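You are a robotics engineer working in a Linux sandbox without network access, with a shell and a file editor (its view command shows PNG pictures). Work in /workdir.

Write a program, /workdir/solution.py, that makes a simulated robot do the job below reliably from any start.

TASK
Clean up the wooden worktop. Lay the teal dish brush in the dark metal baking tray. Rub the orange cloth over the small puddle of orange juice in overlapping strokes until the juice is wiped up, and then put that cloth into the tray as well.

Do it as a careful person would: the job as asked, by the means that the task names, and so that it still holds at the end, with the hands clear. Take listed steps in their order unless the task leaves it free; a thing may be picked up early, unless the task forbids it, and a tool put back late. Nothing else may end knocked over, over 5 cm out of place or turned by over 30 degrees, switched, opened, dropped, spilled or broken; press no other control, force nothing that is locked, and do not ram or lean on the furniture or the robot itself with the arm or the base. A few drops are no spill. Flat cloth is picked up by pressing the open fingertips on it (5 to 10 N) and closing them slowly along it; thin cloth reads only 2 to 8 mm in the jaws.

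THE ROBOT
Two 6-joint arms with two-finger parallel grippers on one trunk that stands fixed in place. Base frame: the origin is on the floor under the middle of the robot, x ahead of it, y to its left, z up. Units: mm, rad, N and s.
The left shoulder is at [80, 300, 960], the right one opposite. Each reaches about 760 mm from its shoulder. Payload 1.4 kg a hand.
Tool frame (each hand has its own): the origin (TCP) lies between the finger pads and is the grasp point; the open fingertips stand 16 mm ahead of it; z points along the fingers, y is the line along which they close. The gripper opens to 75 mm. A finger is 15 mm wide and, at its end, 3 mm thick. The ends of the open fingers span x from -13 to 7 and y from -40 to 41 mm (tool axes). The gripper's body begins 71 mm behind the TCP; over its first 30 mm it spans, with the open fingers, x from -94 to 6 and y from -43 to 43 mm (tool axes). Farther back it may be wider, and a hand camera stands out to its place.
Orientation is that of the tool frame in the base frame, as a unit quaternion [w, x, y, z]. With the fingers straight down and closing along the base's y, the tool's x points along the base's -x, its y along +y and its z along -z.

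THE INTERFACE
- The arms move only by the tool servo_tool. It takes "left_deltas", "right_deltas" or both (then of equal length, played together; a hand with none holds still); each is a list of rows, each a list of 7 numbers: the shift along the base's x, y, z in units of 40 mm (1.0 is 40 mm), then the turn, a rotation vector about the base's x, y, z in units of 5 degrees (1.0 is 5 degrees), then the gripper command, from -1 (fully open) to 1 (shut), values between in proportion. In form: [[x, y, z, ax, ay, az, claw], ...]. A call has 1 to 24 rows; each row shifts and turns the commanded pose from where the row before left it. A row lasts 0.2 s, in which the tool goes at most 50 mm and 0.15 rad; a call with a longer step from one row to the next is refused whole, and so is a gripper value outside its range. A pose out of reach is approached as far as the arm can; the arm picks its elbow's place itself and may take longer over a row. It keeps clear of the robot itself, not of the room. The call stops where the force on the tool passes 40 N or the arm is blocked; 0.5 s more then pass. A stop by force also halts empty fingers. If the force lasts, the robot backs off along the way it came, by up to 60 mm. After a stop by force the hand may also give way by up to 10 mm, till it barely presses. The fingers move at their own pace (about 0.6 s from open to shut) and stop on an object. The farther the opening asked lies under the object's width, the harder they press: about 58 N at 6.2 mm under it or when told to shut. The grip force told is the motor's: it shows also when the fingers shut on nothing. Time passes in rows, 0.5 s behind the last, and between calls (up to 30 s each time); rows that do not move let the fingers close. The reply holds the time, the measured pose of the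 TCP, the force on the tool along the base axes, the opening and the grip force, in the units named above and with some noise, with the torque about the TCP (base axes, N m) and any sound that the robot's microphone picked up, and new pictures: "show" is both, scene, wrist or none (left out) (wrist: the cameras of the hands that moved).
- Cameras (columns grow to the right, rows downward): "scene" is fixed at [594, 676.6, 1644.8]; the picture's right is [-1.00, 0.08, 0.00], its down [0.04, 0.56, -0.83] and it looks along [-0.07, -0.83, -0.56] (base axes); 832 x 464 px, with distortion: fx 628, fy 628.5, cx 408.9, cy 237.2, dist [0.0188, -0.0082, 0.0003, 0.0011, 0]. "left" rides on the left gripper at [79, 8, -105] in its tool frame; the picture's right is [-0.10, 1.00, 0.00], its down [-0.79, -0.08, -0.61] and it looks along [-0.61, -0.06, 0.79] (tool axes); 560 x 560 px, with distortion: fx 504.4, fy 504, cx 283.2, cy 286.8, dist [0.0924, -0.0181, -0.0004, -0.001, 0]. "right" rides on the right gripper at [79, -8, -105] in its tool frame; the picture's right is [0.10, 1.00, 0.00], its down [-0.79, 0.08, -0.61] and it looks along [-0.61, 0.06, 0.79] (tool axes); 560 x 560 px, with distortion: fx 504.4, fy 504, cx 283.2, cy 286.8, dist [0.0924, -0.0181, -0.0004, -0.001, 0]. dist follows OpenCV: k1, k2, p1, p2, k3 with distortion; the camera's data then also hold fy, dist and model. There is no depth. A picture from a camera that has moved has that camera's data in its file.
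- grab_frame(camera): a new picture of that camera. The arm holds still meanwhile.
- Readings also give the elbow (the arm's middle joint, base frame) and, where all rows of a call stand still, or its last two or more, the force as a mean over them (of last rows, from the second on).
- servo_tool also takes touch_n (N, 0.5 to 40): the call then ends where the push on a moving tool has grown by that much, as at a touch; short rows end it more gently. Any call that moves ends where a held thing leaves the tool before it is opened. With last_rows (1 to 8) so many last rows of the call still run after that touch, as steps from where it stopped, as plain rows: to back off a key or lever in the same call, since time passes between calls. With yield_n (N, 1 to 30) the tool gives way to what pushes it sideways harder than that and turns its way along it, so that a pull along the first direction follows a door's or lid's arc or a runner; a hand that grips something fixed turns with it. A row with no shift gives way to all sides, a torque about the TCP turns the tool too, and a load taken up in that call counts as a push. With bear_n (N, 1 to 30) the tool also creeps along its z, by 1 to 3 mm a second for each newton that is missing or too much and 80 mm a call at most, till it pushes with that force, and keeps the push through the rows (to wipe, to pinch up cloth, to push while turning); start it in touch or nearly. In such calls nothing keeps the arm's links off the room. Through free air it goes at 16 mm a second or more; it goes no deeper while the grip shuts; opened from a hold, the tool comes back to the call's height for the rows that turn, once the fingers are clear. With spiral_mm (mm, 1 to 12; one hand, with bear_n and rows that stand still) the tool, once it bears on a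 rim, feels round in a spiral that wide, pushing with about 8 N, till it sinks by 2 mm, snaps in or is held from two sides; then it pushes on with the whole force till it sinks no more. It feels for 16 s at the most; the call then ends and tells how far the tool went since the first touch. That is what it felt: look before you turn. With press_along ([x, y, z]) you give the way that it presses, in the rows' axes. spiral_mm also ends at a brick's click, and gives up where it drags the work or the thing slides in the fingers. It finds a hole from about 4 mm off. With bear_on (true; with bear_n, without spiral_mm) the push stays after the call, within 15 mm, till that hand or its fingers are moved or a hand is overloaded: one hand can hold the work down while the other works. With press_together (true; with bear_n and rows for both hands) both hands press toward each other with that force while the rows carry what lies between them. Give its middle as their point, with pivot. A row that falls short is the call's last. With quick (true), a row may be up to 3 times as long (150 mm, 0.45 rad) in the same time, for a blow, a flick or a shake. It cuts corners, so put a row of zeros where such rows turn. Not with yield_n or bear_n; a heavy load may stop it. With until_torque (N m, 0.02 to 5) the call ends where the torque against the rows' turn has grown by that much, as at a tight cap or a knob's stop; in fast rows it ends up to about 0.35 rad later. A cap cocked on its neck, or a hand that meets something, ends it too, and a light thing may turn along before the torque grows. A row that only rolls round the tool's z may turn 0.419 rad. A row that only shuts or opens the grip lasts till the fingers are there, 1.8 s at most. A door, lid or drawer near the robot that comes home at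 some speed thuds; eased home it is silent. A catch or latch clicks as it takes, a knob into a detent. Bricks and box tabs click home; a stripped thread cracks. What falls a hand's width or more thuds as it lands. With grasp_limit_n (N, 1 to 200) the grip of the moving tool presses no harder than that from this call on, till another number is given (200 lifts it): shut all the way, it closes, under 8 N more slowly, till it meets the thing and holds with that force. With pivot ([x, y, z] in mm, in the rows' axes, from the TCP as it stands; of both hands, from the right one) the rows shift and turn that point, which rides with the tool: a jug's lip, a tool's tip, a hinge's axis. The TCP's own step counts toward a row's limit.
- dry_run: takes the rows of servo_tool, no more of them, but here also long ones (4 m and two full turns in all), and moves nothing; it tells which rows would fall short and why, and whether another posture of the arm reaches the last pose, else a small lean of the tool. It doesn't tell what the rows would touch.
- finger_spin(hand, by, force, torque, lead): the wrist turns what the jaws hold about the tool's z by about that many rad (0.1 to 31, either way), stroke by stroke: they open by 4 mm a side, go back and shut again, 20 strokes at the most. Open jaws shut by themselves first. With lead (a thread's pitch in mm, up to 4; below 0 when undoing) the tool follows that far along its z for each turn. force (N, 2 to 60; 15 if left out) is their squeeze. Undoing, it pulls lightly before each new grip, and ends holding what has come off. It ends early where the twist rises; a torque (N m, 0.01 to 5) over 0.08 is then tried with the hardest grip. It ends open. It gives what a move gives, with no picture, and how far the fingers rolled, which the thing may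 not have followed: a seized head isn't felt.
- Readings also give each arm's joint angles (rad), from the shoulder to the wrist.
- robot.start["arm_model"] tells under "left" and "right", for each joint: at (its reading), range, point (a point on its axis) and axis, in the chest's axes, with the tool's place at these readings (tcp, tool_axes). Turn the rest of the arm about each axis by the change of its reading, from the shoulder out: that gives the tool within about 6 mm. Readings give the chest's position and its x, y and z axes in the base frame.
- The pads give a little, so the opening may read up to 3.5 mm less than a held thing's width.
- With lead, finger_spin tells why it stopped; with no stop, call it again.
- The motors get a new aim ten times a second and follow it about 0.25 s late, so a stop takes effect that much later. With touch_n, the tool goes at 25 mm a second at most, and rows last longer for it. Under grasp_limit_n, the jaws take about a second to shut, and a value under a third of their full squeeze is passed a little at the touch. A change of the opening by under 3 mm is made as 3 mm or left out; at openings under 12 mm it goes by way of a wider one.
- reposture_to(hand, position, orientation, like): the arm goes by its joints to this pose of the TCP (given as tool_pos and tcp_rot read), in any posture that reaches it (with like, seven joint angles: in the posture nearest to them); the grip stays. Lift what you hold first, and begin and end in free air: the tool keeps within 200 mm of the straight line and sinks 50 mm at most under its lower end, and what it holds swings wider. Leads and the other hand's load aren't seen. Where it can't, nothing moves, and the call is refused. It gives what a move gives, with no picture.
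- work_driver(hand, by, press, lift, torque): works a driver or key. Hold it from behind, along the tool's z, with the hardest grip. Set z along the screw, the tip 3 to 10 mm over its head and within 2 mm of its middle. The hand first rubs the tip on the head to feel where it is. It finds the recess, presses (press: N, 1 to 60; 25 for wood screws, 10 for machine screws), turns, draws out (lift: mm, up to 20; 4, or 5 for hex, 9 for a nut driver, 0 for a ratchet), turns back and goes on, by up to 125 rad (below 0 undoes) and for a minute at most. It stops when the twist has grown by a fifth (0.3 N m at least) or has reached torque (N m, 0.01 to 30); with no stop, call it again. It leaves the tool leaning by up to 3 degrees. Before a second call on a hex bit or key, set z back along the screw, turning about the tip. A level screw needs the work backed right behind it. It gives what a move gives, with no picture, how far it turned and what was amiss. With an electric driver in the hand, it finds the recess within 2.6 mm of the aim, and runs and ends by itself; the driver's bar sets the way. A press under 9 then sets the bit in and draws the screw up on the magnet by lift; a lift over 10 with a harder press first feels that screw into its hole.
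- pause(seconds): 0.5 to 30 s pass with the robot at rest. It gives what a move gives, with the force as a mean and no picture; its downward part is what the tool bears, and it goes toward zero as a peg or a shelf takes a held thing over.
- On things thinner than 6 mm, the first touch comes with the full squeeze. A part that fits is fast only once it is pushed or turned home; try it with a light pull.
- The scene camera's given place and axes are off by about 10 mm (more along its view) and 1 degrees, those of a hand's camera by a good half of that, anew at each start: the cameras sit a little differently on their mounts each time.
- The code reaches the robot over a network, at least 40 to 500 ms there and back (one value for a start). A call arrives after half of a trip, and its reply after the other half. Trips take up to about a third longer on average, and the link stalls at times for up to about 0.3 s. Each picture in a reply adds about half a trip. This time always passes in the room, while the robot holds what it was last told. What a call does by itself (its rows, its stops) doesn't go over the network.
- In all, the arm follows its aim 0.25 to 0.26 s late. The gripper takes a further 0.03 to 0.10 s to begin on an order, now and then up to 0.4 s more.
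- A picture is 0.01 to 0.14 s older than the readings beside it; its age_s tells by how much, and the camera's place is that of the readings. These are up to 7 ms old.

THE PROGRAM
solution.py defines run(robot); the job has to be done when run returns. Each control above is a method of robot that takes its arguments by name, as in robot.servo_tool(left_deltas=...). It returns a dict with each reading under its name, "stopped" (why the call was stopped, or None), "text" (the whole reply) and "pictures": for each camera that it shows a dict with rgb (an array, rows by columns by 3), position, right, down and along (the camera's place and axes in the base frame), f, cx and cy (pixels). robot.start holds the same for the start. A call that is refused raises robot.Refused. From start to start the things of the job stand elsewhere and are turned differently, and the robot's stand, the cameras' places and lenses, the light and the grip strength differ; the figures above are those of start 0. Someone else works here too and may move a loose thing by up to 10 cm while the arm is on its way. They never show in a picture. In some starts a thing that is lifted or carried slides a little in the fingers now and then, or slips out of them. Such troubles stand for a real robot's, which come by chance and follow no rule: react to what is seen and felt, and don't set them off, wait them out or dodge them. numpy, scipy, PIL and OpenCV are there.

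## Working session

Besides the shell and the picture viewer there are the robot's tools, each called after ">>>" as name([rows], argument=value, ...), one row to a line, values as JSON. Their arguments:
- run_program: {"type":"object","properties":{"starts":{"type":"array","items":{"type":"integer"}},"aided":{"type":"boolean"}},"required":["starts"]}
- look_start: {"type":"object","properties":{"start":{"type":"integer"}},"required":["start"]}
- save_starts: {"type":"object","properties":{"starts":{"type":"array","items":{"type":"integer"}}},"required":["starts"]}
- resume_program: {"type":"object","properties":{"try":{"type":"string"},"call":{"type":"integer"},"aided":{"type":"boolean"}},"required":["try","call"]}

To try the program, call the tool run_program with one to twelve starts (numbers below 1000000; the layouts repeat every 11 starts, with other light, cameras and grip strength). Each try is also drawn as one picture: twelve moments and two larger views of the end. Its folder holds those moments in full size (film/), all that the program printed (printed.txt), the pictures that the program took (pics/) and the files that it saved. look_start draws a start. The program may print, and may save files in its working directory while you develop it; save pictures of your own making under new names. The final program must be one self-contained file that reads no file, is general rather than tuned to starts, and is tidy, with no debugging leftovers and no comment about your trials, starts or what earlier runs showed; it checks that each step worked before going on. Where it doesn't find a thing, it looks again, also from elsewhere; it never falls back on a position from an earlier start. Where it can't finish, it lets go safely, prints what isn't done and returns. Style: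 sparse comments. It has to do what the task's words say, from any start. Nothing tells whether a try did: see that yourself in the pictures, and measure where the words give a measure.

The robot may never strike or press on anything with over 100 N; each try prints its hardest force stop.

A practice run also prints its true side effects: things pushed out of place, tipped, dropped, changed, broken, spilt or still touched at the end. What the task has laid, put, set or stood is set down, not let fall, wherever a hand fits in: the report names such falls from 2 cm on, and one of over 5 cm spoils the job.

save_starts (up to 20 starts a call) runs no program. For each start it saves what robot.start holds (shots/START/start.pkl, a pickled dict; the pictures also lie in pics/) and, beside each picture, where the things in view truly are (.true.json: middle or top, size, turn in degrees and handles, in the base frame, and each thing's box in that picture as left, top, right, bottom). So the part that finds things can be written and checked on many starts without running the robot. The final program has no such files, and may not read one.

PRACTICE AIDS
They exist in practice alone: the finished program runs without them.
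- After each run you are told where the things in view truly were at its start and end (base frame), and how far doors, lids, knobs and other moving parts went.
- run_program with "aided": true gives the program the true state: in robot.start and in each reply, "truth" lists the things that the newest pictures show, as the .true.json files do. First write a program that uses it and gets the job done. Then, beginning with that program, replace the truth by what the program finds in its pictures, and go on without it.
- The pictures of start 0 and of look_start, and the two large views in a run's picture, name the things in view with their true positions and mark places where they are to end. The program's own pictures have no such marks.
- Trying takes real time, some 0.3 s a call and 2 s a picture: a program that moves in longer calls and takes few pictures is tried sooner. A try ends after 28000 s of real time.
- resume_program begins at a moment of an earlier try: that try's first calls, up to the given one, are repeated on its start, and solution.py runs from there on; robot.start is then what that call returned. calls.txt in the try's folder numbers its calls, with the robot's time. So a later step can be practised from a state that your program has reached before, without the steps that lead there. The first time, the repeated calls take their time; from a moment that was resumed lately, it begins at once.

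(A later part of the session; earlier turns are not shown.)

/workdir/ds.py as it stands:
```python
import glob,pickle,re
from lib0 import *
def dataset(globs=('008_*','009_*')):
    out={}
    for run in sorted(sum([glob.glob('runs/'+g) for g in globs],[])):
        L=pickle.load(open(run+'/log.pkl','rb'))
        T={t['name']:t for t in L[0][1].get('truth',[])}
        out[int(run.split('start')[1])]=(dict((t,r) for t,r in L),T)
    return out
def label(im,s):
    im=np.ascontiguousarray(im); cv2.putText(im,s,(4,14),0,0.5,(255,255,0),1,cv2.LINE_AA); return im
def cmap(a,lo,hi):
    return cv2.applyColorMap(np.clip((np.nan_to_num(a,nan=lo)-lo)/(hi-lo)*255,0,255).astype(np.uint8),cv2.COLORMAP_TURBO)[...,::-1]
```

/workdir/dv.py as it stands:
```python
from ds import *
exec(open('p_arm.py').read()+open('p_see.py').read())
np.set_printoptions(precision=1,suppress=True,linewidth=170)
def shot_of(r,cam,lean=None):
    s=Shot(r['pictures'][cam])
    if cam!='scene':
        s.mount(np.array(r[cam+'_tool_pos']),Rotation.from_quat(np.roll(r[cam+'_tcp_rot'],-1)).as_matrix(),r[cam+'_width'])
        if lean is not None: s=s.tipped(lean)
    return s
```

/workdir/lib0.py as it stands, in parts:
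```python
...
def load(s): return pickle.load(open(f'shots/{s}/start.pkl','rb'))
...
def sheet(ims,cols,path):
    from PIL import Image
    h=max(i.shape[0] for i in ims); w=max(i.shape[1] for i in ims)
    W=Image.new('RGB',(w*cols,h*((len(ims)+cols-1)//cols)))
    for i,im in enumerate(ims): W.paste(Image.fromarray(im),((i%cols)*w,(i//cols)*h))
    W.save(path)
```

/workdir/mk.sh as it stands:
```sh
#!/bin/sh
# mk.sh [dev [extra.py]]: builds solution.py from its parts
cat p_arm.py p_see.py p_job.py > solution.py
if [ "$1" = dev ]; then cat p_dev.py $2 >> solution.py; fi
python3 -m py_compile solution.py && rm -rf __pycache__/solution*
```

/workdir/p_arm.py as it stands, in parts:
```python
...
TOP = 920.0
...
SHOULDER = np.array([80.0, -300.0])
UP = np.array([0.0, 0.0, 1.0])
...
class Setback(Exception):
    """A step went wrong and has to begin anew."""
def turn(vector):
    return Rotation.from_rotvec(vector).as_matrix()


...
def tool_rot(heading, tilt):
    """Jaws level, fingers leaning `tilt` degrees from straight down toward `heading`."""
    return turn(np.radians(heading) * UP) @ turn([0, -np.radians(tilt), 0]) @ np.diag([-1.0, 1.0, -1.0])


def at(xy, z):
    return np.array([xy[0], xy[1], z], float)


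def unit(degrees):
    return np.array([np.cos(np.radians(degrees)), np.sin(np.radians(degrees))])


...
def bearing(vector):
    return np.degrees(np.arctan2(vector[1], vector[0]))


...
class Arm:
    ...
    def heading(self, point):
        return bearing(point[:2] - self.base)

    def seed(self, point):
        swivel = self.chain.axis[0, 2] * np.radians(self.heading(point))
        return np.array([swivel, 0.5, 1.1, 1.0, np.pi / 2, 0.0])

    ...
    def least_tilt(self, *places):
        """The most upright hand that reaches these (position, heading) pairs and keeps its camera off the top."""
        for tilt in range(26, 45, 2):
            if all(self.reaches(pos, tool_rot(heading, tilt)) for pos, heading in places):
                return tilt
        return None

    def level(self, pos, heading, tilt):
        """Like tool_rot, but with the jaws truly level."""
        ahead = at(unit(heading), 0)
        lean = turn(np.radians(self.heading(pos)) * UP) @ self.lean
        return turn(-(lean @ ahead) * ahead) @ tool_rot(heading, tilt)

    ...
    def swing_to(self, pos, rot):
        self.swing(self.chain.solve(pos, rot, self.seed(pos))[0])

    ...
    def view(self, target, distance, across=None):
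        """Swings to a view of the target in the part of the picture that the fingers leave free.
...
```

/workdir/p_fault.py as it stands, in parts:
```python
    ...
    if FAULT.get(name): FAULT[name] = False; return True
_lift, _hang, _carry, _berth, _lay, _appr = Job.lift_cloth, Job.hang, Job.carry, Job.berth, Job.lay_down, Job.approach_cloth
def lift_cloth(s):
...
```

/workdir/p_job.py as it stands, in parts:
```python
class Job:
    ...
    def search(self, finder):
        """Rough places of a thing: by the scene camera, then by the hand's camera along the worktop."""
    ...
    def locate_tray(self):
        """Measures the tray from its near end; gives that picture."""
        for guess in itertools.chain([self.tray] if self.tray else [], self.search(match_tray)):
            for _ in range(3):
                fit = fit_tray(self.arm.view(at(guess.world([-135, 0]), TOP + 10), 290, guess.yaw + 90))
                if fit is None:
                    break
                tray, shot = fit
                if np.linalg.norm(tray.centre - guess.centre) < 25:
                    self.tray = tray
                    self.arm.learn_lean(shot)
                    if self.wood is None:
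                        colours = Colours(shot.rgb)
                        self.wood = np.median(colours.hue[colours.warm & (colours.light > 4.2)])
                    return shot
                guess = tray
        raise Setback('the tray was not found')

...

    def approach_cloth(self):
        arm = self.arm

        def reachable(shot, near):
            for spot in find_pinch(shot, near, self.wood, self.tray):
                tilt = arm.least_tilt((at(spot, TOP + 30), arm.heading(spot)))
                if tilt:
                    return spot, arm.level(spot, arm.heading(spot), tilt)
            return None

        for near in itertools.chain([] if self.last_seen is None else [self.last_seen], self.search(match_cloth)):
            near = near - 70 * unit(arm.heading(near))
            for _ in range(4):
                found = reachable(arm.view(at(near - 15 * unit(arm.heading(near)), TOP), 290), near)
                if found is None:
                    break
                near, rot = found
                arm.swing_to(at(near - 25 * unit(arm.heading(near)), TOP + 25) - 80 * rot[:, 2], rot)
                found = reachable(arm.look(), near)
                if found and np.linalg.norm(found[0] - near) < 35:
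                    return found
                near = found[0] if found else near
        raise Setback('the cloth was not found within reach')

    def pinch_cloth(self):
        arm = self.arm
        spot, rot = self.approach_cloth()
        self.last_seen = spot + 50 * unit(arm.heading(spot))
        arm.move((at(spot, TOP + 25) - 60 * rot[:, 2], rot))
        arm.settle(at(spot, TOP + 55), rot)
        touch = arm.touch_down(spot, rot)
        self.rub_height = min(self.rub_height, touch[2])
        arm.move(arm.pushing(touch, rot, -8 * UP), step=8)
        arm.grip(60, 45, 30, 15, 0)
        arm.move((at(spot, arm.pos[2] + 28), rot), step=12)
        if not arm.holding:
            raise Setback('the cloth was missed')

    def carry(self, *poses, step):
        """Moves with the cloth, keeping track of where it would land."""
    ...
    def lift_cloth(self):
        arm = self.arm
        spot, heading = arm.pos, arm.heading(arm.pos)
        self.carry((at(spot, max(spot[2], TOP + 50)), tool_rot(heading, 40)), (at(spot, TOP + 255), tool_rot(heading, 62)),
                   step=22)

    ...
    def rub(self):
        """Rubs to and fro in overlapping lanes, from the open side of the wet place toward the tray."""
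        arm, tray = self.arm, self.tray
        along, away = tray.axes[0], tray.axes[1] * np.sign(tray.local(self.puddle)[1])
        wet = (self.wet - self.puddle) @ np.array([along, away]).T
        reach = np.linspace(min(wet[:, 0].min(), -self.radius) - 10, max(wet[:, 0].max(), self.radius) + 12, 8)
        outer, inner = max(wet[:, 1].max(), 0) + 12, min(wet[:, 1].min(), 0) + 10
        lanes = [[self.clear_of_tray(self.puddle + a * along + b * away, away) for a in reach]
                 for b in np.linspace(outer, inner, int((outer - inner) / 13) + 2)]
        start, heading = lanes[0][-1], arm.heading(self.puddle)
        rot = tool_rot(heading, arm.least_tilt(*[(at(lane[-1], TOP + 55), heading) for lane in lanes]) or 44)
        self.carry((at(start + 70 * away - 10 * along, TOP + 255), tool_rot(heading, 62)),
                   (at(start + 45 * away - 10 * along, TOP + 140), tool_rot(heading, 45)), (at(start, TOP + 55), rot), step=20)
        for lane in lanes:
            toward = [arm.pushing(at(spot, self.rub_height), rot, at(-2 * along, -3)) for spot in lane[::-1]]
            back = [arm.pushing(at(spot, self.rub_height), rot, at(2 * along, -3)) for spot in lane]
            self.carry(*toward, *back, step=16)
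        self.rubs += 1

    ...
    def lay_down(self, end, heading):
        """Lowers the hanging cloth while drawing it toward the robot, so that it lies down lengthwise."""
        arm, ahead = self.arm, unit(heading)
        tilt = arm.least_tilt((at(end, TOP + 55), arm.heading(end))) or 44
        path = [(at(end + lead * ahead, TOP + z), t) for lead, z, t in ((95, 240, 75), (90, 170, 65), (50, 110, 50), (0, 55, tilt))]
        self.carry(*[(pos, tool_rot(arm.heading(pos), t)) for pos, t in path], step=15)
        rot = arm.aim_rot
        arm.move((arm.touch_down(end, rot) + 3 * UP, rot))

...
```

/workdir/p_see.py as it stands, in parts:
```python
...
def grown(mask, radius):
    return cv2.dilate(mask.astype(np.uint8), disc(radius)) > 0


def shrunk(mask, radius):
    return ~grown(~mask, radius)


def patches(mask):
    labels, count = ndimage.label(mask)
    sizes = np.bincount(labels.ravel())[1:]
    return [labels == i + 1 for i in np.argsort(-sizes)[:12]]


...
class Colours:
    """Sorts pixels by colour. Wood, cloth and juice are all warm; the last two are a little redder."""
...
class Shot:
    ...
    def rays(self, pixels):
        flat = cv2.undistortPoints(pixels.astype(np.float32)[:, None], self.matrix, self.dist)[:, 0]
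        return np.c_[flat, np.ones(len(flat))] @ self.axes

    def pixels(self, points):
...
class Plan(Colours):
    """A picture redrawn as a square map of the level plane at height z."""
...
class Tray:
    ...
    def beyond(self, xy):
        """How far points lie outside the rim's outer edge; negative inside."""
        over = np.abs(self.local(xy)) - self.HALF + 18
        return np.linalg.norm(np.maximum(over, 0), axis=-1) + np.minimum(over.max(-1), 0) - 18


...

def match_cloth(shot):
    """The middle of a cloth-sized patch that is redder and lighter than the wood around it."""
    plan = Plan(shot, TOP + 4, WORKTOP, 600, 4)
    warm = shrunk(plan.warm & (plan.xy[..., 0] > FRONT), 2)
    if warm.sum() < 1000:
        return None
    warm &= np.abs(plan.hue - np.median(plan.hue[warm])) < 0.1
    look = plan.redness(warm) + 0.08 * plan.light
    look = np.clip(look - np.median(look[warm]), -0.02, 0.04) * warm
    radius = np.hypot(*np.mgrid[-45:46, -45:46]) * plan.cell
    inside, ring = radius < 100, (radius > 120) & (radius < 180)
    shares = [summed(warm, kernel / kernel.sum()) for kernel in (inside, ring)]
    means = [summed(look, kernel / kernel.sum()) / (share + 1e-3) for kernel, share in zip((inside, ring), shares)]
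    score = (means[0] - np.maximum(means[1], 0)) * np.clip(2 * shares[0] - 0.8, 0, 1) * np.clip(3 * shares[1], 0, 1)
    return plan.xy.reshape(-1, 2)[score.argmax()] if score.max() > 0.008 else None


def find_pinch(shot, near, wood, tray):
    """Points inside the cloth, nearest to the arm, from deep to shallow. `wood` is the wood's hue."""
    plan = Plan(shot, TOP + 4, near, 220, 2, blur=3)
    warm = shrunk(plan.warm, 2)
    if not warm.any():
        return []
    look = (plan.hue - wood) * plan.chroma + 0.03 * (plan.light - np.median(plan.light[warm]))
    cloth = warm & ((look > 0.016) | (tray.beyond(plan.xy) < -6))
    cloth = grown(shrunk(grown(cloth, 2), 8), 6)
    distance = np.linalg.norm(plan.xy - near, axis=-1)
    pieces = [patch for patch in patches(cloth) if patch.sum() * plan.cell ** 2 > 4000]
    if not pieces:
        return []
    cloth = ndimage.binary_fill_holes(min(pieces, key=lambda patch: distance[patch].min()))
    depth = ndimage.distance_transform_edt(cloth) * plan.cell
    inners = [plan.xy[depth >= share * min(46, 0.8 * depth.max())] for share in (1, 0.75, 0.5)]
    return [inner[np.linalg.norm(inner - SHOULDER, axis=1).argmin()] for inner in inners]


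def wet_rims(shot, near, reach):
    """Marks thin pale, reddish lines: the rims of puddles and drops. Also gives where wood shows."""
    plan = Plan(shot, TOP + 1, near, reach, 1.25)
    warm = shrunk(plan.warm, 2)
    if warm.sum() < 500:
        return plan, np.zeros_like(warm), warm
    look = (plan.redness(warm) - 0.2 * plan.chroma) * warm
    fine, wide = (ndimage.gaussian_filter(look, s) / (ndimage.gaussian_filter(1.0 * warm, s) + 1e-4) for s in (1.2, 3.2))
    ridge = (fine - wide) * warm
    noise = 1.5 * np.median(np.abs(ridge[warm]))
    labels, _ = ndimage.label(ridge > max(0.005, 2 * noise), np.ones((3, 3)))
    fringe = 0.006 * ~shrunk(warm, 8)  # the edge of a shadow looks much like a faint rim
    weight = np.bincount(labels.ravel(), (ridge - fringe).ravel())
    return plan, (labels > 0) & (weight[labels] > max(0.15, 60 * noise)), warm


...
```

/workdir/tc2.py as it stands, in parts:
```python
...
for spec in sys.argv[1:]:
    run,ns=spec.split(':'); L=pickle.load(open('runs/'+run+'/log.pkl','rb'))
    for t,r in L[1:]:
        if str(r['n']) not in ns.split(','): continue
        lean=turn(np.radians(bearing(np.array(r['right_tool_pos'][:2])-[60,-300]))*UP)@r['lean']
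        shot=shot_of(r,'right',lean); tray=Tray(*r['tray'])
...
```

View /workdir/pics/a.png

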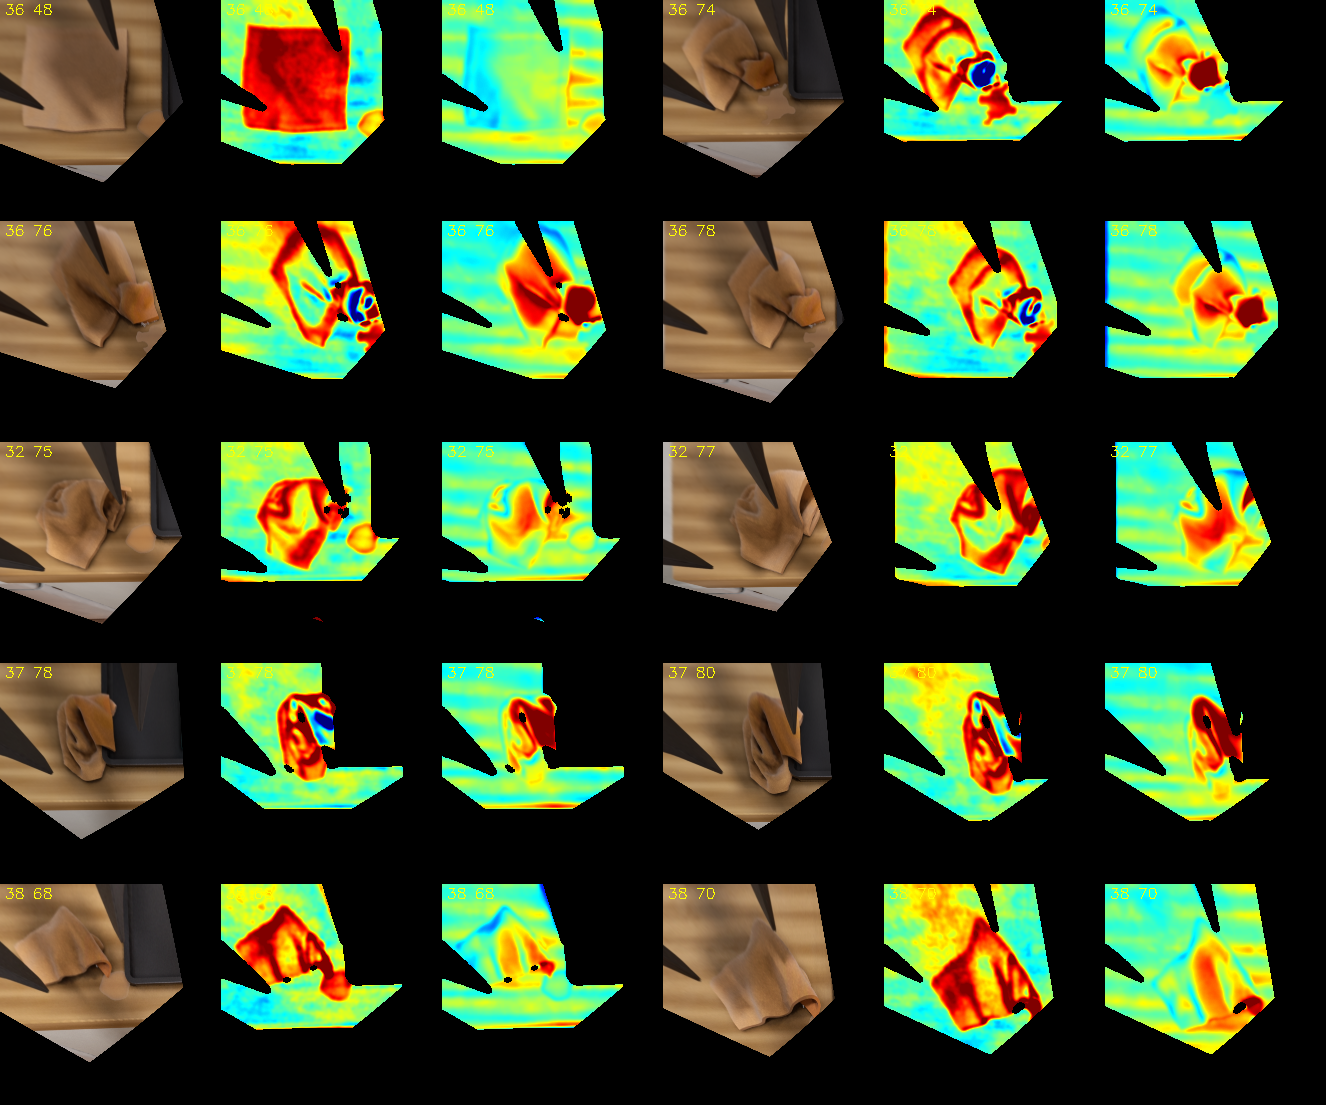

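```bash
cd /workdir && cp p_see.py p_see_015.py && python3 - <<'E'
s=open('p_see.py').read()
a=s.index('def find_pinch'); b=s.index('def wet_rims')
s=s[:a]+'''def cloth_depth(shot, near, wood, tray):
    """Map points around `near`, and how far inside the cloth each lies. `wood` is the wood's hue."""
    plan = Plan(shot, TOP + 4, near, 220, 2, blur=3)
    warm = shrunk(plan.warm, 2)
    cloth = warm & (tray.beyond(plan.xy) < -6)
    if warm.any():
        look = (plan.hue - wood) * plan.chroma + 0.03 * (plan.light - np.median(plan.light[warm]))
        folds = plan.chroma > np.median(plan.chroma[warm]) + 0.15
        cloth = grown(shrunk(grown(cloth | (warm & ((look > 0.016) | folds)), 2), 8), 6)
    distance = np.linalg.norm(plan.xy - near, axis=-1)
    pieces = [patch for patch in patches(cloth) if patch.sum() * plan.cell ** 2 > 4000]
    cloth = min(pieces, key=lambda patch: distance[patch].min(), default=np.zeros_like(warm))
    return plan.xy, ndimage.distance_transform_edt(ndimage.binary_fill_holes(cloth)) * plan.cell


def pinch_points(xy, depth):
    """Points inside the cloth, nearest to the arm, from deep to shallow."""
    if not depth.any():
        return []
    inners = [xy[depth >= share * min(46, 0.8 * depth.max())] for share in (1, 0.75, 0.5)]
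    return [inner[np.linalg.norm(inner - SHOULDER, axis=1).argmin()] for inner in inners]


'''+s[b:]
open('p_see.py','w').write(s)
E
cat > tc.py <<'E'
from dv import *
import sys,glob
old={}; exec(open('p_arm.py').read()+open('p_see_015.py').read(),old)
ims=[]
for run in sorted(sum([glob.glob('runs/'+g) for g in sys.argv[1].split(',')],[])):
    L=pickle.load(open(run+'/log.pkl','rb')); k=0; out=[]
    for t,r in L[1:]:
        if 'approach_cloth' not in t or 'search' in t: continue
        k+=1
        if k>8: break
        lean=turn(np.radians(bearing(np.array(r['right_tool_pos'][:2])-[60,-300]))*UP)@r['lean']
        shot=shot_of(r,'right',lean); tray=Tray(*r['tray'])
        g=shot.rays(np.array([[283.,130]]))[0]; near=(shot.eye+g*(TOP-shot.eye[2])/g[2])[:2]
        xy,depth=cloth_depth(shot,near,r['wood'],tray); P=pinch_points(xy,depth); O=old['find_pinch'](shot,near,r['wood'],tray)
        d=np.linalg.norm(P[0]-O[0]) if P and O else 999; out.append('%d'%d)
        if k<3 and d<8: continue
        u,v=shot.pixels(np.dstack([xy,np.full(xy.shape[:2],TOP+4)])); im=cv2.remap(shot.rgb,u,v,cv2.INTER_LINEAR).astype(np.uint8)
        im[(depth>0)&(depth<3)]=(0,255,0)
        for m,p in enumerate(P):
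            i,j=((p-near+220)/2).astype(int); cv2.circle(im,(int(j),int(i)),3,[(255,0,0),(0,0,255),(255,255,255)][m],-1)
        im=np.ascontiguousarray(im[::-1,::-1]); cv2.putText(im,'%s %d %s'%(run[-2:],r['n'],P[0].round() if P else None),(4,14),0,0.5,(255,255,0),1); ims.append(im)
    print(run[5:].replace('start',''),' '.join(out),end=' | ')
sheet(ims,6,'pics/a.png')
E
python3 tc.py '013_*,014_*,015_*,016_*'
```

```text
013_10 0 4 | 013_2 35 43 | 013_20 17 44 0 30 | 013_21 0 2 | 013_4 0 2 | 013_5 0 2 | 013_8 0 35 | 013_9 2 42 | 014_22 0 48 | 014_24 0 41 | 014_25 0 0 0 0 | 014_26 0 0 | 014_27 0 0 | 014_28 0 34 | 014_29 0 2 | 014_30 8 35 0 26 | 014_31 0 30 | 014_32 0 0 | 014_33 0 34 | 014_34 0 38 0 0 | 015_32 0 0 | 015_33 0 36 | 015_36 0 6 | 015_37 0 0 | 015_38 0 40 | 015_39 0 0 | 015_40 0 6 | 015_41 0 36 | 015_42 0 34 | 015_43 0 38 | 015_45 0 0 | 015_46 0 43 | 016_32 0 2 32 82 | 016_33 0 34 0 0 | 016_36 0 6 65 137 70 148 41 150 | 016_37 0 0 57 24 | 016_38 0 36 0 39 | 016_39 0 0 | 016_41 0 34 0 0 | 016_45 0 0 | 
```

View /workdir/pics/a.png

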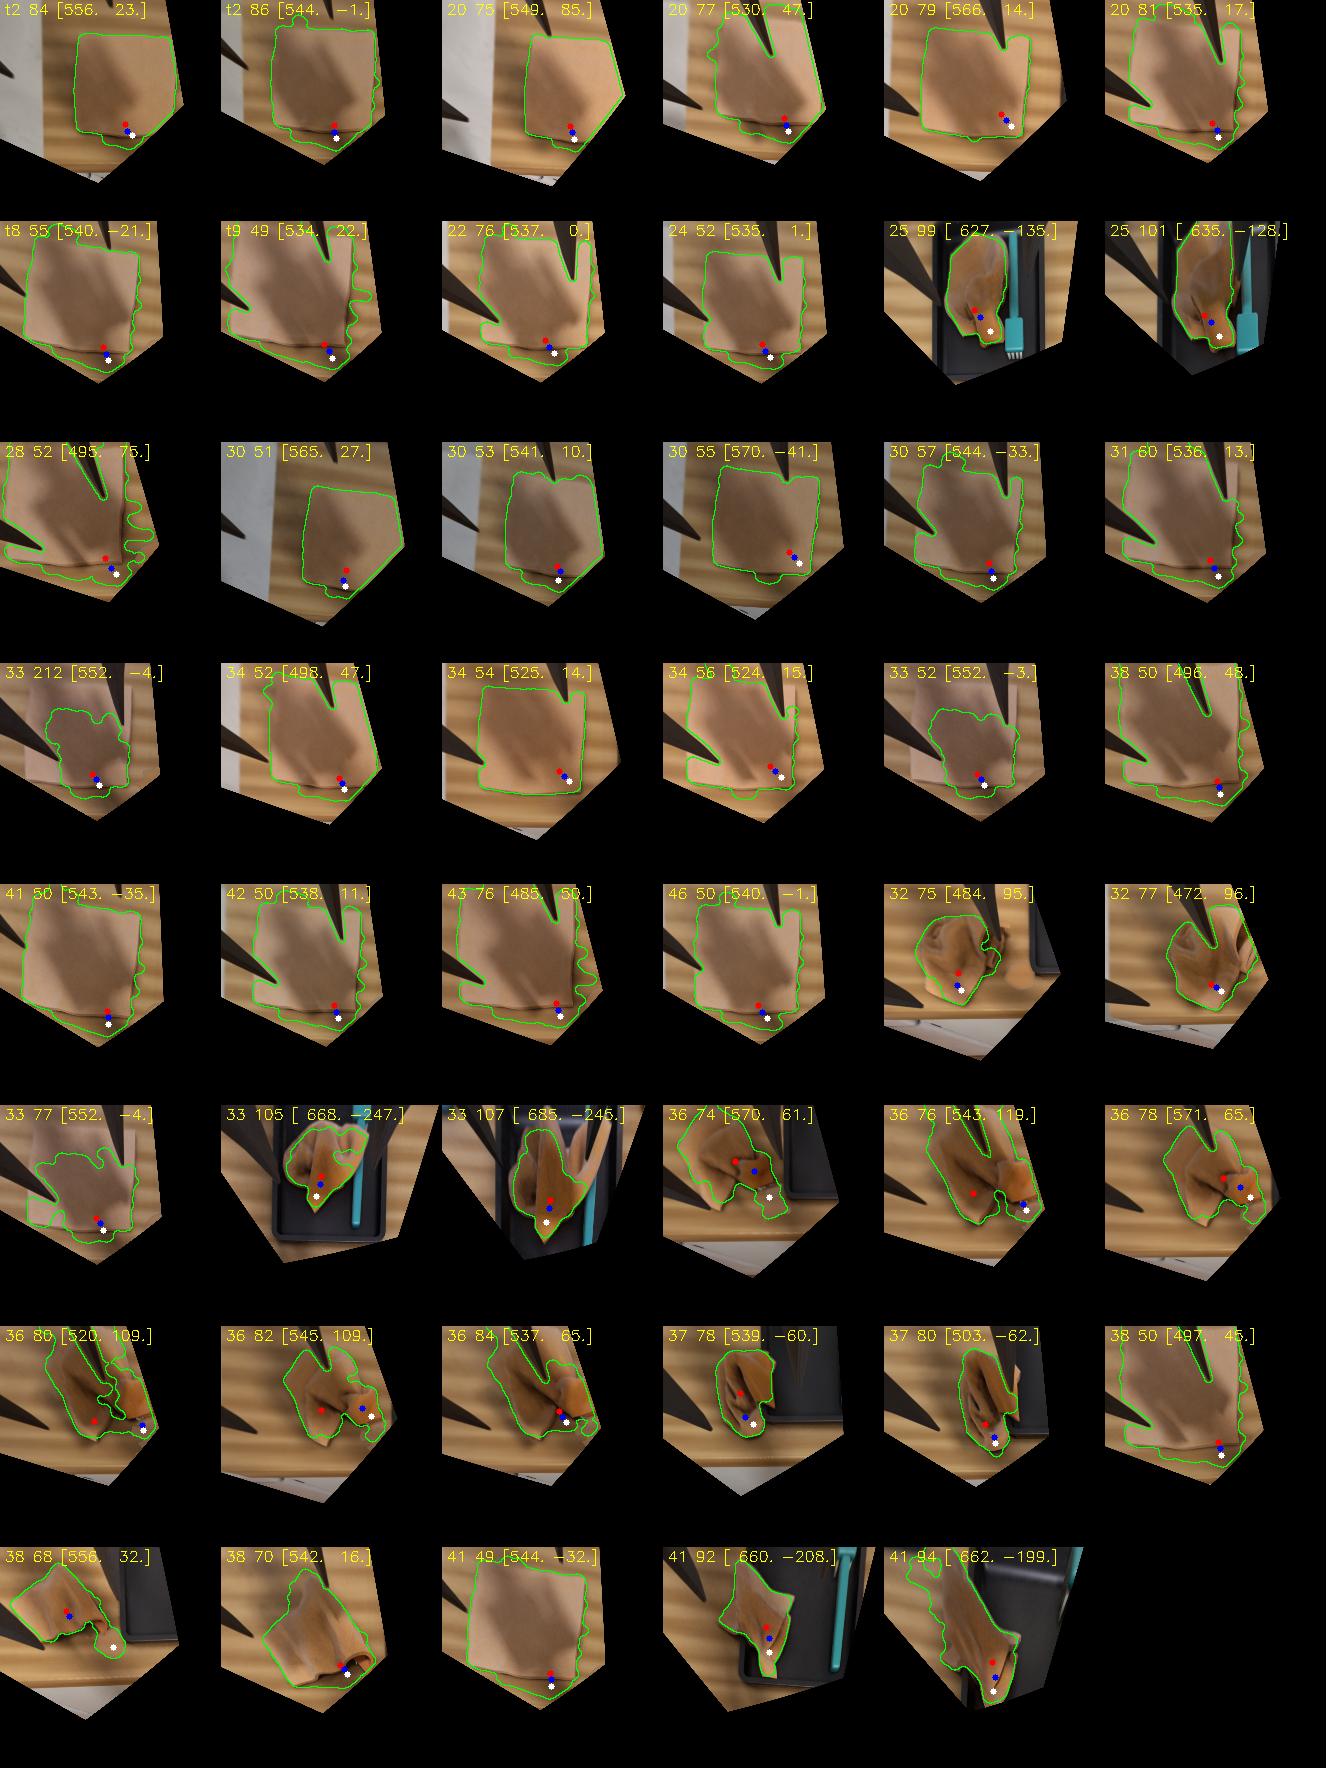

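```bash
cd /workdir && python3 - <<'E'
s=open('p_see.py').read()
a=s.index('def cloth_depth'); b=s.index('def pinch_points')
s=s[:a]+'''def cloth_depth(shot, near, wood, tray):
    """Map points around `near`, and how far inside the cloth each lies. `wood` is the wood's hue and chroma."""
    plan = Plan(shot, TOP + 4, near, 220, 2, blur=3)
    warm = shrunk(plan.warm, 2)
    look = (plan.hue - wood[0]) * plan.chroma + 0.03 * (plan.light - np.median(plan.light[warm] if warm.any() else 0))
    folds = plan.chroma > wood[1] + 0.1
    cloth = warm & ((look > 0.016) | folds | (tray.beyond(plan.xy) < -6))
    cloth = grown(shrunk(grown(cloth, 2), 8), 6)
    distance = np.linalg.norm(plan.xy - near, axis=-1)
    pieces = [patch for patch in patches(cloth) if patch.sum() * plan.cell ** 2 > 4000]
    cloth = min(pieces, key=lambda patch: distance[patch].min(), default=np.zeros_like(warm))
    return plan.xy, ndimage.distance_transform_edt(ndimage.binary_fill_holes(cloth)) * plan.cell


'''+s[b:]
open('p_see.py','w').write(s)
s=open('tc.py').read()
s=s.replace("    for t,r in L[1:]:\n","    r=[r for t,r in L[1:] if 'locate_tray/view' in t][0]; c=Colours(shot_of(r,'right').rgb); m=c.warm&(c.light>4.2); wc=np.percentile(c.chroma[m],85)\n    for t,r in L[1:]:\n")
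s=s.replace("cloth_depth(shot,near,r['wood'],tray)","cloth_depth(shot,near,(r['wood'],wc),tray)")
open('tc.py','w').write(s)
E
python3 tc.py '013_*,014_*,015_*,016_*'
```

```text
013_10 0 0 | 013_2 0 0 | 013_20 0 2 0 0 | 013_21 0 0 | 013_4 0 0 | 013_5 0 0 | 013_8 0 0 | 013_9 0 0 | 014_22 0 0 | 014_24 0 0 | 014_25 0 0 0 0 | 014_26 0 0 | 014_27 0 0 | 014_28 0 0 | 014_29 0 0 | 014_30 0 0 0 0 | 014_31 0 2 | 014_32 0 0 | 014_33 0 0 | 014_34 0 0 0 0 | 015_32 0 0 | 015_33 0 0 | 015_36 0 0 | 015_37 0 0 | 015_38 0 0 | 015_39 0 0 | 015_40 0 0 | 015_41 0 0 | 015_42 0 2 | 015_43 0 0 | 015_45 0 0 | 015_46 0 0 | 016_32 0 0 32 81 | 016_33 0 0 0 0 | 016_36 0 0 65 137 72 148 41 132 | 016_37 0 0 57 24 | 016_38 0 0 0 17 | 016_39 0 0 | 016_41 0 0 0 0 | 016_45 0 0 | 
```

View /workdir/pics/a.png

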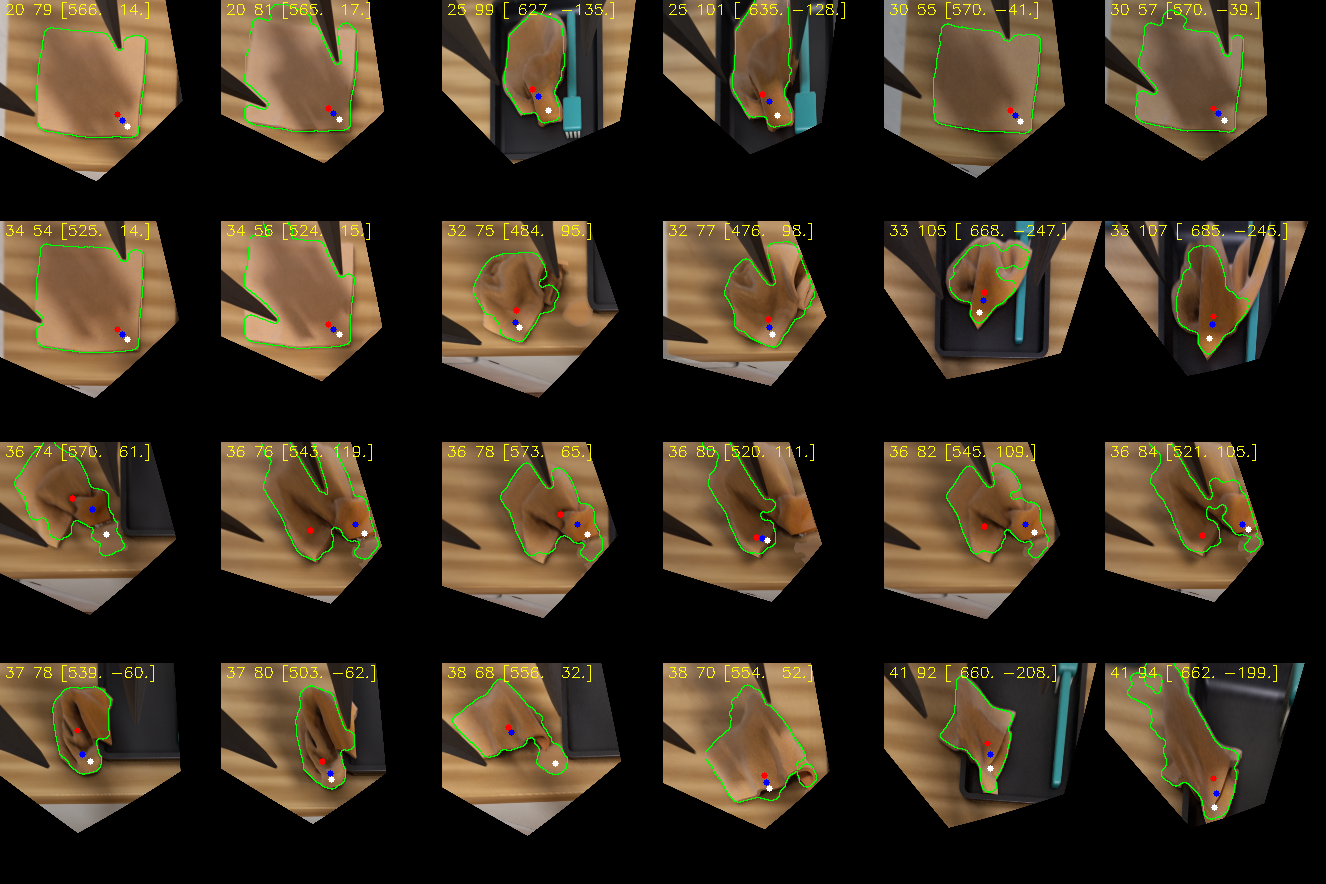

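```bash
cd /workdir && python3 - <<'E'
s=open('p_job.py').read()
def rep(a,b):
    global s
    assert s.count(a)==1,a
    s=s.replace(a,b)
rep('''                    if self.wood is None:
                        colours = Colours(shot.rgb)
                        self.wood = np.median(colours.hue[colours.warm & (colours.light > 4.2)])
''','''                    self.wood = self.wood or wood_colour(shot)
''')
a=s.index('    def approach_cloth'); b=s.index('    def pinch_cloth')
s=s[:a]+'''    def plan_pinch(self, xy, depth):
        """The deepest of the pinch points that the arm reaches, with the hand's rotation; or None."""
        arm = self.arm
        for spot in pinch_points(xy, depth):
            tilt = arm.least_tilt((at(spot, TOP + 30), arm.heading(spot)))
            if tilt:
                return spot, arm.level(spot, arm.heading(spot), tilt)
        return None

    def approach_cloth(self):
        """Brings the open hand to a place from which it sees the cloth where it expects it."""
        arm = self.arm
        for near in itertools.chain([] if self.last_seen is None else [self.last_seen], self.search(match_cloth)):
            near = arm.outward(near, -70)
            for attempt in range(4):
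                shot = arm.view(at(arm.outward(near, -15), TOP), 290)
                pinch = self.plan_pinch(*cloth_depth(shot, near, self.wood, self.tray))
                if pinch is None:
                    break
                near, rot = pinch
                arm.swing_to(at(arm.outward(near, -25), TOP + 25) - 80 * rot[:, 2], rot)
                xy, depth = cloth_depth(arm.look(), near, self.wood, self.tray)
                closer = self.plan_pinch(xy, depth)
                if closer and np.linalg.norm(closer[0] - near) < 35:
                    return closer
                if attempt and depth[np.linalg.norm(xy - near, axis=-1) < 12].all():
                    return pinch
                near = closer[0] if closer else near
        raise Setback('the cloth was not found within reach')

'''+s[b:]
rep("self.last_seen = spot + 50 * unit(arm.heading(spot))","self.last_seen = arm.outward(spot, 50)")
rep('''        self.carry((at(spot, max(spot[2], TOP + 50)), tool_rot(heading, 40)), (at(spot, TOP + 255), tool_rot(heading, 62)),
                   step=22)''','''        self.carry((at(spot, max(spot[2], TOP + 50)), tool_rot(heading, 40)),
                   (at(spot, TOP + 255), tool_rot(heading, 62)), step=22)''')
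rep('''                   (at(start + 45 * away - 10 * along, TOP + 140), tool_rot(heading, 45)), (at(start, TOP + 55), rot), step=20)''',
'''                   (at(start + 45 * away - 10 * along, TOP + 140), tool_rot(heading, 45)),
                   (at(start, TOP + 55), rot), step=20)''')
rep('''        path = [(at(end + lead * ahead, TOP + z), t) for lead, z, t in ((95, 240, 75), (90, 170, 65), (50, 110, 50), (0, 55, tilt))]
''','''        stages = (95, 240, 75), (90, 170, 65), (50, 110, 50), (0, 55, tilt)
        path = [(at(end + lead * ahead, TOP + z), t) for lead, z, t in stages]
''')
open('p_job.py','w').write(s)

s=open('p_arm.py').read()
rep('''    def seed(self, point):''','''    def outward(self, xy, distance):
        return xy + distance * unit(self.heading(xy))

    def seed(self, point):''')
open('p_arm.py','w').write(s)

s=open('p_see.py').read()
rep('''def match_cloth(shot):''','''def wood_colour(shot):
    """The wood's usual hue and the chroma of its darker grain."""
    colours = Colours(shot.rgb)
    wood = colours.warm & (colours.light >= np.percentile(colours.light[colours.warm], 15))
    return np.median(colours.hue[wood]), np.percentile(colours.chroma[wood], 85)


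def match_cloth(shot):''')
rep('''    fine, wide = (ndimage.gaussian_filter(look, s) / (ndimage.gaussian_filter(1.0 * warm, s) + 1e-4) for s in (1.2, 3.2))
''','''    fine, wide = (ndimage.gaussian_filter(look, sigma) / (ndimage.gaussian_filter(1.0 * warm, sigma) + 1e-4)
                  for sigma in (1.2, 3.2))
''')
open('p_see.py','w').write(s)
E
./mk.sh; awk 'length>120{print FILENAME": "FNR": "length}' solution.py; python3 -m pyflakes solution.py 2>&1 | head; wc -l solution.py
cat > tw.py <<'E'
from dv import *
import glob
for run in sorted(glob.glob('runs/01[345]_*')):
    L=pickle.load(open(run+'/log.pkl','rb'))
    r=[r for t,r in L[1:] if 'locate_tray/view' in t][0]; s=shot_of(r,'right'); c=Colours(s.rgb); m=c.warm&(c.light>4.2); w=wood_colour(s)
    print(run[-2:],'%.3f %.3f sh%.2f'%(w[0]-np.median(c.hue[m]),w[1]-np.percentile(c.chroma[m],85),m.sum()/c.warm.sum()),end=' | ')
E
python3 tw.py
```

```text
python3.13: No module named pyflakes
917 solution.py
10 -0.002 -0.005 sh0.90 | t2 -0.001 -0.005 sh0.94 | 20 -0.002 -0.003 sh0.96 | 21 -0.004 -0.007 sh0.97 | t4 -0.002 -0.003 sh0.95 | t5 -0.003 -0.006 sh0.97 | t8 -0.004 -0.005 sh0.96 | t9 -0.003 -0.003 sh0.97 | 22 0.001 -0.000 sh0.83 | 24 -0.000 -0.006 sh0.90 | 25 -0.005 -0.004 sh0.98 | 26 -0.003 -0.003 sh0.97 | 27 -0.001 -0.012 sh0.92 | 28 -0.002 -0.005 sh0.95 | 29 -0.004 -0.003 sh0.96 | 30 -0.002 -0.004 sh0.94 | 31 -0.003 -0.003 sh0.96 | 32 -0.003 -0.006 sh0.95 | 33 -0.002 -0.012 sh0.98 | 34 0.000 0.000 sh0.85 | 32 -0.003 -0.006 sh0.95 | 33 -0.002 -0.013 sh0.98 | 36 -0.001 -0.003 sh0.92 | 37 -0.002 -0.003 sh0.95 | 38 -0.001 -0.001 sh0.89 | 39 -0.002 -0.004 sh0.94 | 40 -0.004 -0.004 sh0.98 | 41 -0.001 -0.003 sh0.94 | 42 -0.003 -0.003 sh0.96 | 43 0.002 0.003 sh0.80 | 45 -0.003 -0.005 sh0.96 | 46 -0.002 -0.005 sh0.96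 | 
```

```bash
cd /workdir && sed -i 's/np.percentile(colours.light\[colours.warm\], 15)/np.percentile(colours.light[colours.warm], 8)/' p_see.py && ./mk.sh dev p_fault.py
```

```text
(no output)
```

>>> run_program(starts=[32,36,38,47])

```text
start 32: the program ran to its end; ended at 206 s after 113 calls; force stops 0; side effects: none; picture: runs/017_start32/film.png
truly, at the start (base frame, mm): dish brush middle [560.0, -333.0, 930.0], turned -162.0 degrees; baking tray middle [635.0, -162.0, 930.0], turned -180.0 degrees; orange face cloth middle [578.0, 122.0, 923.0], its own corners [[677.0, 18.0, 923.0], [683.0, 216.0, 923.0], [484.0, 222.0, 923.0], [478.0, 25.0, 923.0]], 100% lying open; blue flannel middle [578.0, -548.0, 923.0], its own corners [[709.0, -665.0, 924.0], [697.0, -426.0, 923.0], [455.0, -436.0, 923.0], [467.0, -675.0, 925.0]], 100% lying open; right laundry cupboard door middle [459.0, -449.0, 511.0], turned to 0.0 degrees (shut 0.0, open 100.0)
truly, at the end (base frame, mm): dish brush middle [631.0, -206.0, 934.0], turned -180.0 degrees; baking tray middle [635.0, -162.0, 930.0], turned -180.0 degrees; orange face cloth middle [592.0, -139.0, 942.0], its own corners [[603.0, -111.0, 929.0], [584.0, -115.0, 930.0], [515.0, -131.0, 927.0], [633.0, -204.0, 927.0]], 36% lying open; blue flannel middle [578.0, -548.0, 923.0], its own corners [[709.0, -665.0, 924.0], [697.0, -426.0, 923.0], [455.0, -436.0, 923.0], [467.0, -675.0, 925.0]], 100% lying open
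truly, parts that move: right laundry cupboard door turns from 0 (shut) to 100 (open) degrees: 0 at the start, 0 to 0 on the way, 0 at the end; lantern crank turns from 0 (shut) to 360 (open) degrees: -0 at the start, -0 to -0 on the way, -0 at the end; bottom counters drawer slides from 0 (shut) to 95 (open) mm: 0 at the start, 0 to 0 on the way, 0 at the end; second yellow peg jaw turns from 0 (shut) to 15 (open) degrees: -0 at the start, -0 to -0 on the way, -0 at the end; middle counters drawer slides from 0 (shut) to 95 (open) mm: 0 at the start, 0 to 0 on the way, 0 at the end; second green peg jaw turns from 0 (shut) to 15 (open) degrees: -0 at the start, -0 to -0 on the way, -0 at the end; bottom pads drawer slides from 0 (shut) to 95 (open) mm: 0 at the start, 0 to 0 on the way, 0 at the end; second blue peg jaw turns from 0 (shut) to 15 (open) degrees: -0 at the start, -0 to -0 on the way, -0 at the end
{'lift': True}
FAULT drop at [ 508.2   71.  1190.1] 0.0
wipe_and_stow_cloth: injected: the held thing left the tool
Done.

start 36: the program ran to its end; ended at 200 s after 107 calls; force stops 0; side effects: none; picture: runs/017_start36/film.png
truly, at the start (base frame, mm): dish brush middle [546.0, -343.0, 930.0], turned 159.0 degrees; baking tray middle [635.0, -162.0, 930.0], turned -180.0 degrees; orange face cloth middle [578.0, 122.0, 923.0], its own corners [[677.0, 18.0, 923.0], [683.0, 216.0, 923.0], [484.0, 222.0, 923.0], [478.0, 25.0, 923.0]], 100% lying open; blue flannel middle [578.0, -548.0, 923.0], its own corners [[709.0, -665.0, 924.0], [697.0, -426.0, 923.0], [455.0, -436.0, 923.0], [467.0, -675.0, 925.0]], 100% lying open; right laundry cupboard door middle [459.0, -449.0, 511.0], turned to 0.0 degrees (shut 0.0, open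 100.0)
truly, at the end (base frame, mm): dish brush middle [629.0, -213.0, 934.0], turned -179.0 degrees; baking tray middle [635.0, -163.0, 930.0], turned -179.0 degrees; orange face cloth middle [592.0, -151.0, 940.0], its own corners [[557.0, -136.0, 927.0], [651.0, -90.0, 928.0], [607.0, -140.0, 939.0], [530.0, -146.0, 927.0]], 33% lying open; blue flannel middle [578.0, -548.0, 923.0], its own corners [[709.0, -665.0, 924.0], [697.0, -426.0, 923.0], [455.0, -436.0, 923.0], [467.0, -675.0, 925.0]], 100% lying open
truly, parts that move: right laundry cupboard door turns from 0 (shut) to 100 (open) degrees: 0 at the start, 0 to 0 on the way, 0 at the end; lantern crank turns from 0 (shut) to 360 (open) degrees: -0 at the start, -0 to -0 on the way, -0 at the end; bottom counters drawer slides from 0 (shut) to 95 (open) mm: 0 at the start, 0 to 0 on the way, 0 at the end; middle counters drawer slides from 0 (shut) to 95 (open) mm: 0 at the start, 0 to 0 on the way, 0 at the end; bottom pads drawer slides from 0 (shut) to 95 (open) mm: 0 at the start, 0 to 0 on the way, 0 at the end; second green peg jaw turns from 0 (shut) to 15 (open) degrees: -0 at the start, -0 to -0 on the way, -0 at the end; top counters drawer slides from 0 (shut) to 95 (open) mm: 0 at the start, 0 to 0 on the way, 0 at the end; top pads drawer slides from 0 (shut) to 95 (open) mm: 0 at the start, 0 to 0 on the way, 0 at the end
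{'rub': True}
FAULT drop at [540.   24.2 968.7] 0.0
wipe_and_stow_cloth: injected: the held thing left the tool
Done.

start 38: the program ran to its end; ended at 279 s after 143 calls; force stops 0; side effects: none; picture: runs/017_start38/film.png
truly, at the start (base frame, mm): dish brush middle [548.0, -376.0, 930.0], turned -170.0 degrees; baking tray middle [635.0, -212.0, 930.0], turned -180.0 degrees; orange face cloth middle [578.0, 72.0, 923.0], its own corners [[677.0, -32.0, 923.0], [683.0, 166.0, 923.0], [484.0, 172.0, 923.0], [478.0, -25.0, 923.0]], 100% lying open; blue flannel middle [578.0, -598.0, 923.0], its own corners [[709.0, -715.0, 924.0], [697.0, -476.0, 923.0], [455.0, -486.0, 923.0], [467.0, -725.0, 925.0]], 100% lying open; right laundry cupboard door middle [459.0, -499.0, 511.0], turned to 0.0 degrees (shut 0.0, open 100.0)
truly, at the end (base frame, mm): dish brush middle [626.0, -253.0, 934.0], turned -179.0 degrees; baking tray middle [635.0, -212.0, 930.0], turned -180.0 degrees; orange face cloth middle [574.0, -188.0, 939.0], its own corners [[566.0, -175.0, 927.0], [626.0, -193.0, 927.0], [606.0, -139.0, 928.0], [490.0, -202.0, 927.0]], 32% lying open; blue flannel middle [578.0, -598.0, 923.0], its own corners [[709.0, -715.0, 924.0], [697.0, -476.0, 923.0], [455.0, -486.0, 923.0], [467.0, -725.0, 925.0]], 100% lying open
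truly, parts that move: right laundry cupboard door turns from 0 (shut) to 100 (open) degrees: 0 at the start, 0 to 0 on the way, 0 at the end; bottom counters drawer slides from 0 (shut) to 95 (open) mm: 0 at the start, 0 to 0 on the way, 0 at the end; middle counters drawer slides from 0 (shut) to 95 (open) mm: 0 at the start, 0 to 0 on the way, 0 at the end; bottom pads drawer slides from 0 (shut) to 95 (open) mm: 0 at the start, 0 to 0 on the way, 0 at the end; middle pads drawer slides from 0 (shut) to 95 (open) mm: 0 at the start, 0 to 0 on the way, 0 at the end; top counters drawer slides from 0 (shut) to 95 (open) mm: 0 at the start, 0 to 0 on the way, 0 at the end; green peg jaw turns from 0 (shut) to 15 (open) degrees: -0 at the start, -0 to -0 on the way, -0 at the end; top pads drawer slides from 0 (shut) to 95 (open) mm: 0 at the start, 0 to 0 on the way, 0 at the end
{'start': True}
FAULT drop at [539.5 -11.1 992.9] 5.8
wipe_and_stow_cloth: injected: the held thing left the tool
wipe_and_stow_cloth: a pose was out of reach
Done.

start 47: the program ran to its end; ended at 146 s after 89 calls; force stops 0; side effects: none; picture: runs/017_start47/film.png
truly, at the start (base frame, mm): dish brush middle [546.0, -343.0, 930.0], turned 159.0 degrees; baking tray middle [635.0, -162.0, 930.0], turned -180.0 degrees; orange face cloth middle [578.0, 122.0, 923.0], its own corners [[677.0, 18.0, 923.0], [683.0, 216.0, 923.0], [484.0, 222.0, 923.0], [478.0, 25.0, 923.0]], 100% lying open; blue flannel middle [578.0, -548.0, 923.0], its own corners [[709.0, -665.0, 924.0], [697.0, -426.0, 923.0], [455.0, -436.0, 923.0], [467.0, -675.0, 925.0]], 100% lying open; right laundry cupboard door middle [459.0, -449.0, 511.0], turned to 0.0 degrees (shut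 0.0, open 100.0)
truly, at the end (base frame, mm): dish brush middle [623.0, -215.0, 934.0], turned -180.0 degrees; baking tray middle [635.0, -162.0, 930.0], turned 180.0 degrees; orange face cloth middle [631.0, -127.0, 938.0], its own corners [[639.0, -175.0, 932.0], [699.0, -131.0, 932.0], [611.0, -148.0, 926.0], [517.0, -173.0, 941.0]], 46% lying open; blue flannel middle [578.0, -548.0, 923.0], its own corners [[709.0, -665.0, 924.0], [697.0, -426.0, 923.0], [455.0, -436.0, 923.0], [467.0, -675.0, 925.0]], 100% lying open
truly, parts that move: right laundry cupboard door turns from 0 (shut) to 100 (open) degrees: 0 at the start, 0 to 0 on the way, 0 at the end; lantern crank turns from 0 (shut) to 360 (open) degrees: -0 at the start, -0 to -0 on the way, -0 at the end; bottom counters drawer slides from 0 (shut) to 95 (open) mm: 0 at the start, 0 to 0 on the way, 0 at the end; second yellow peg jaw turns from 0 (shut) to 15 (open) degrees: -0 at the start, -0 to -0 on the way, -0 at the end; second green peg jaw turns from 0 (shut) to 15 (open) degrees: -0 at the start, -0 to -0 on the way, -0 at the end; middle counters drawer slides from 0 (shut) to 95 (open) mm: 0 at the start, 0 to 0 on the way, 0 at the end; top counters drawer slides from 0 (shut) to 95 (open) mm: 0 at the start, 0 to 0 on the way, 0 at the end; top pads drawer slides from 0 (shut) to 95 (open) mm: 0 at the start, 0 to 0 on the way, 0 at the end
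{}
Done.
```

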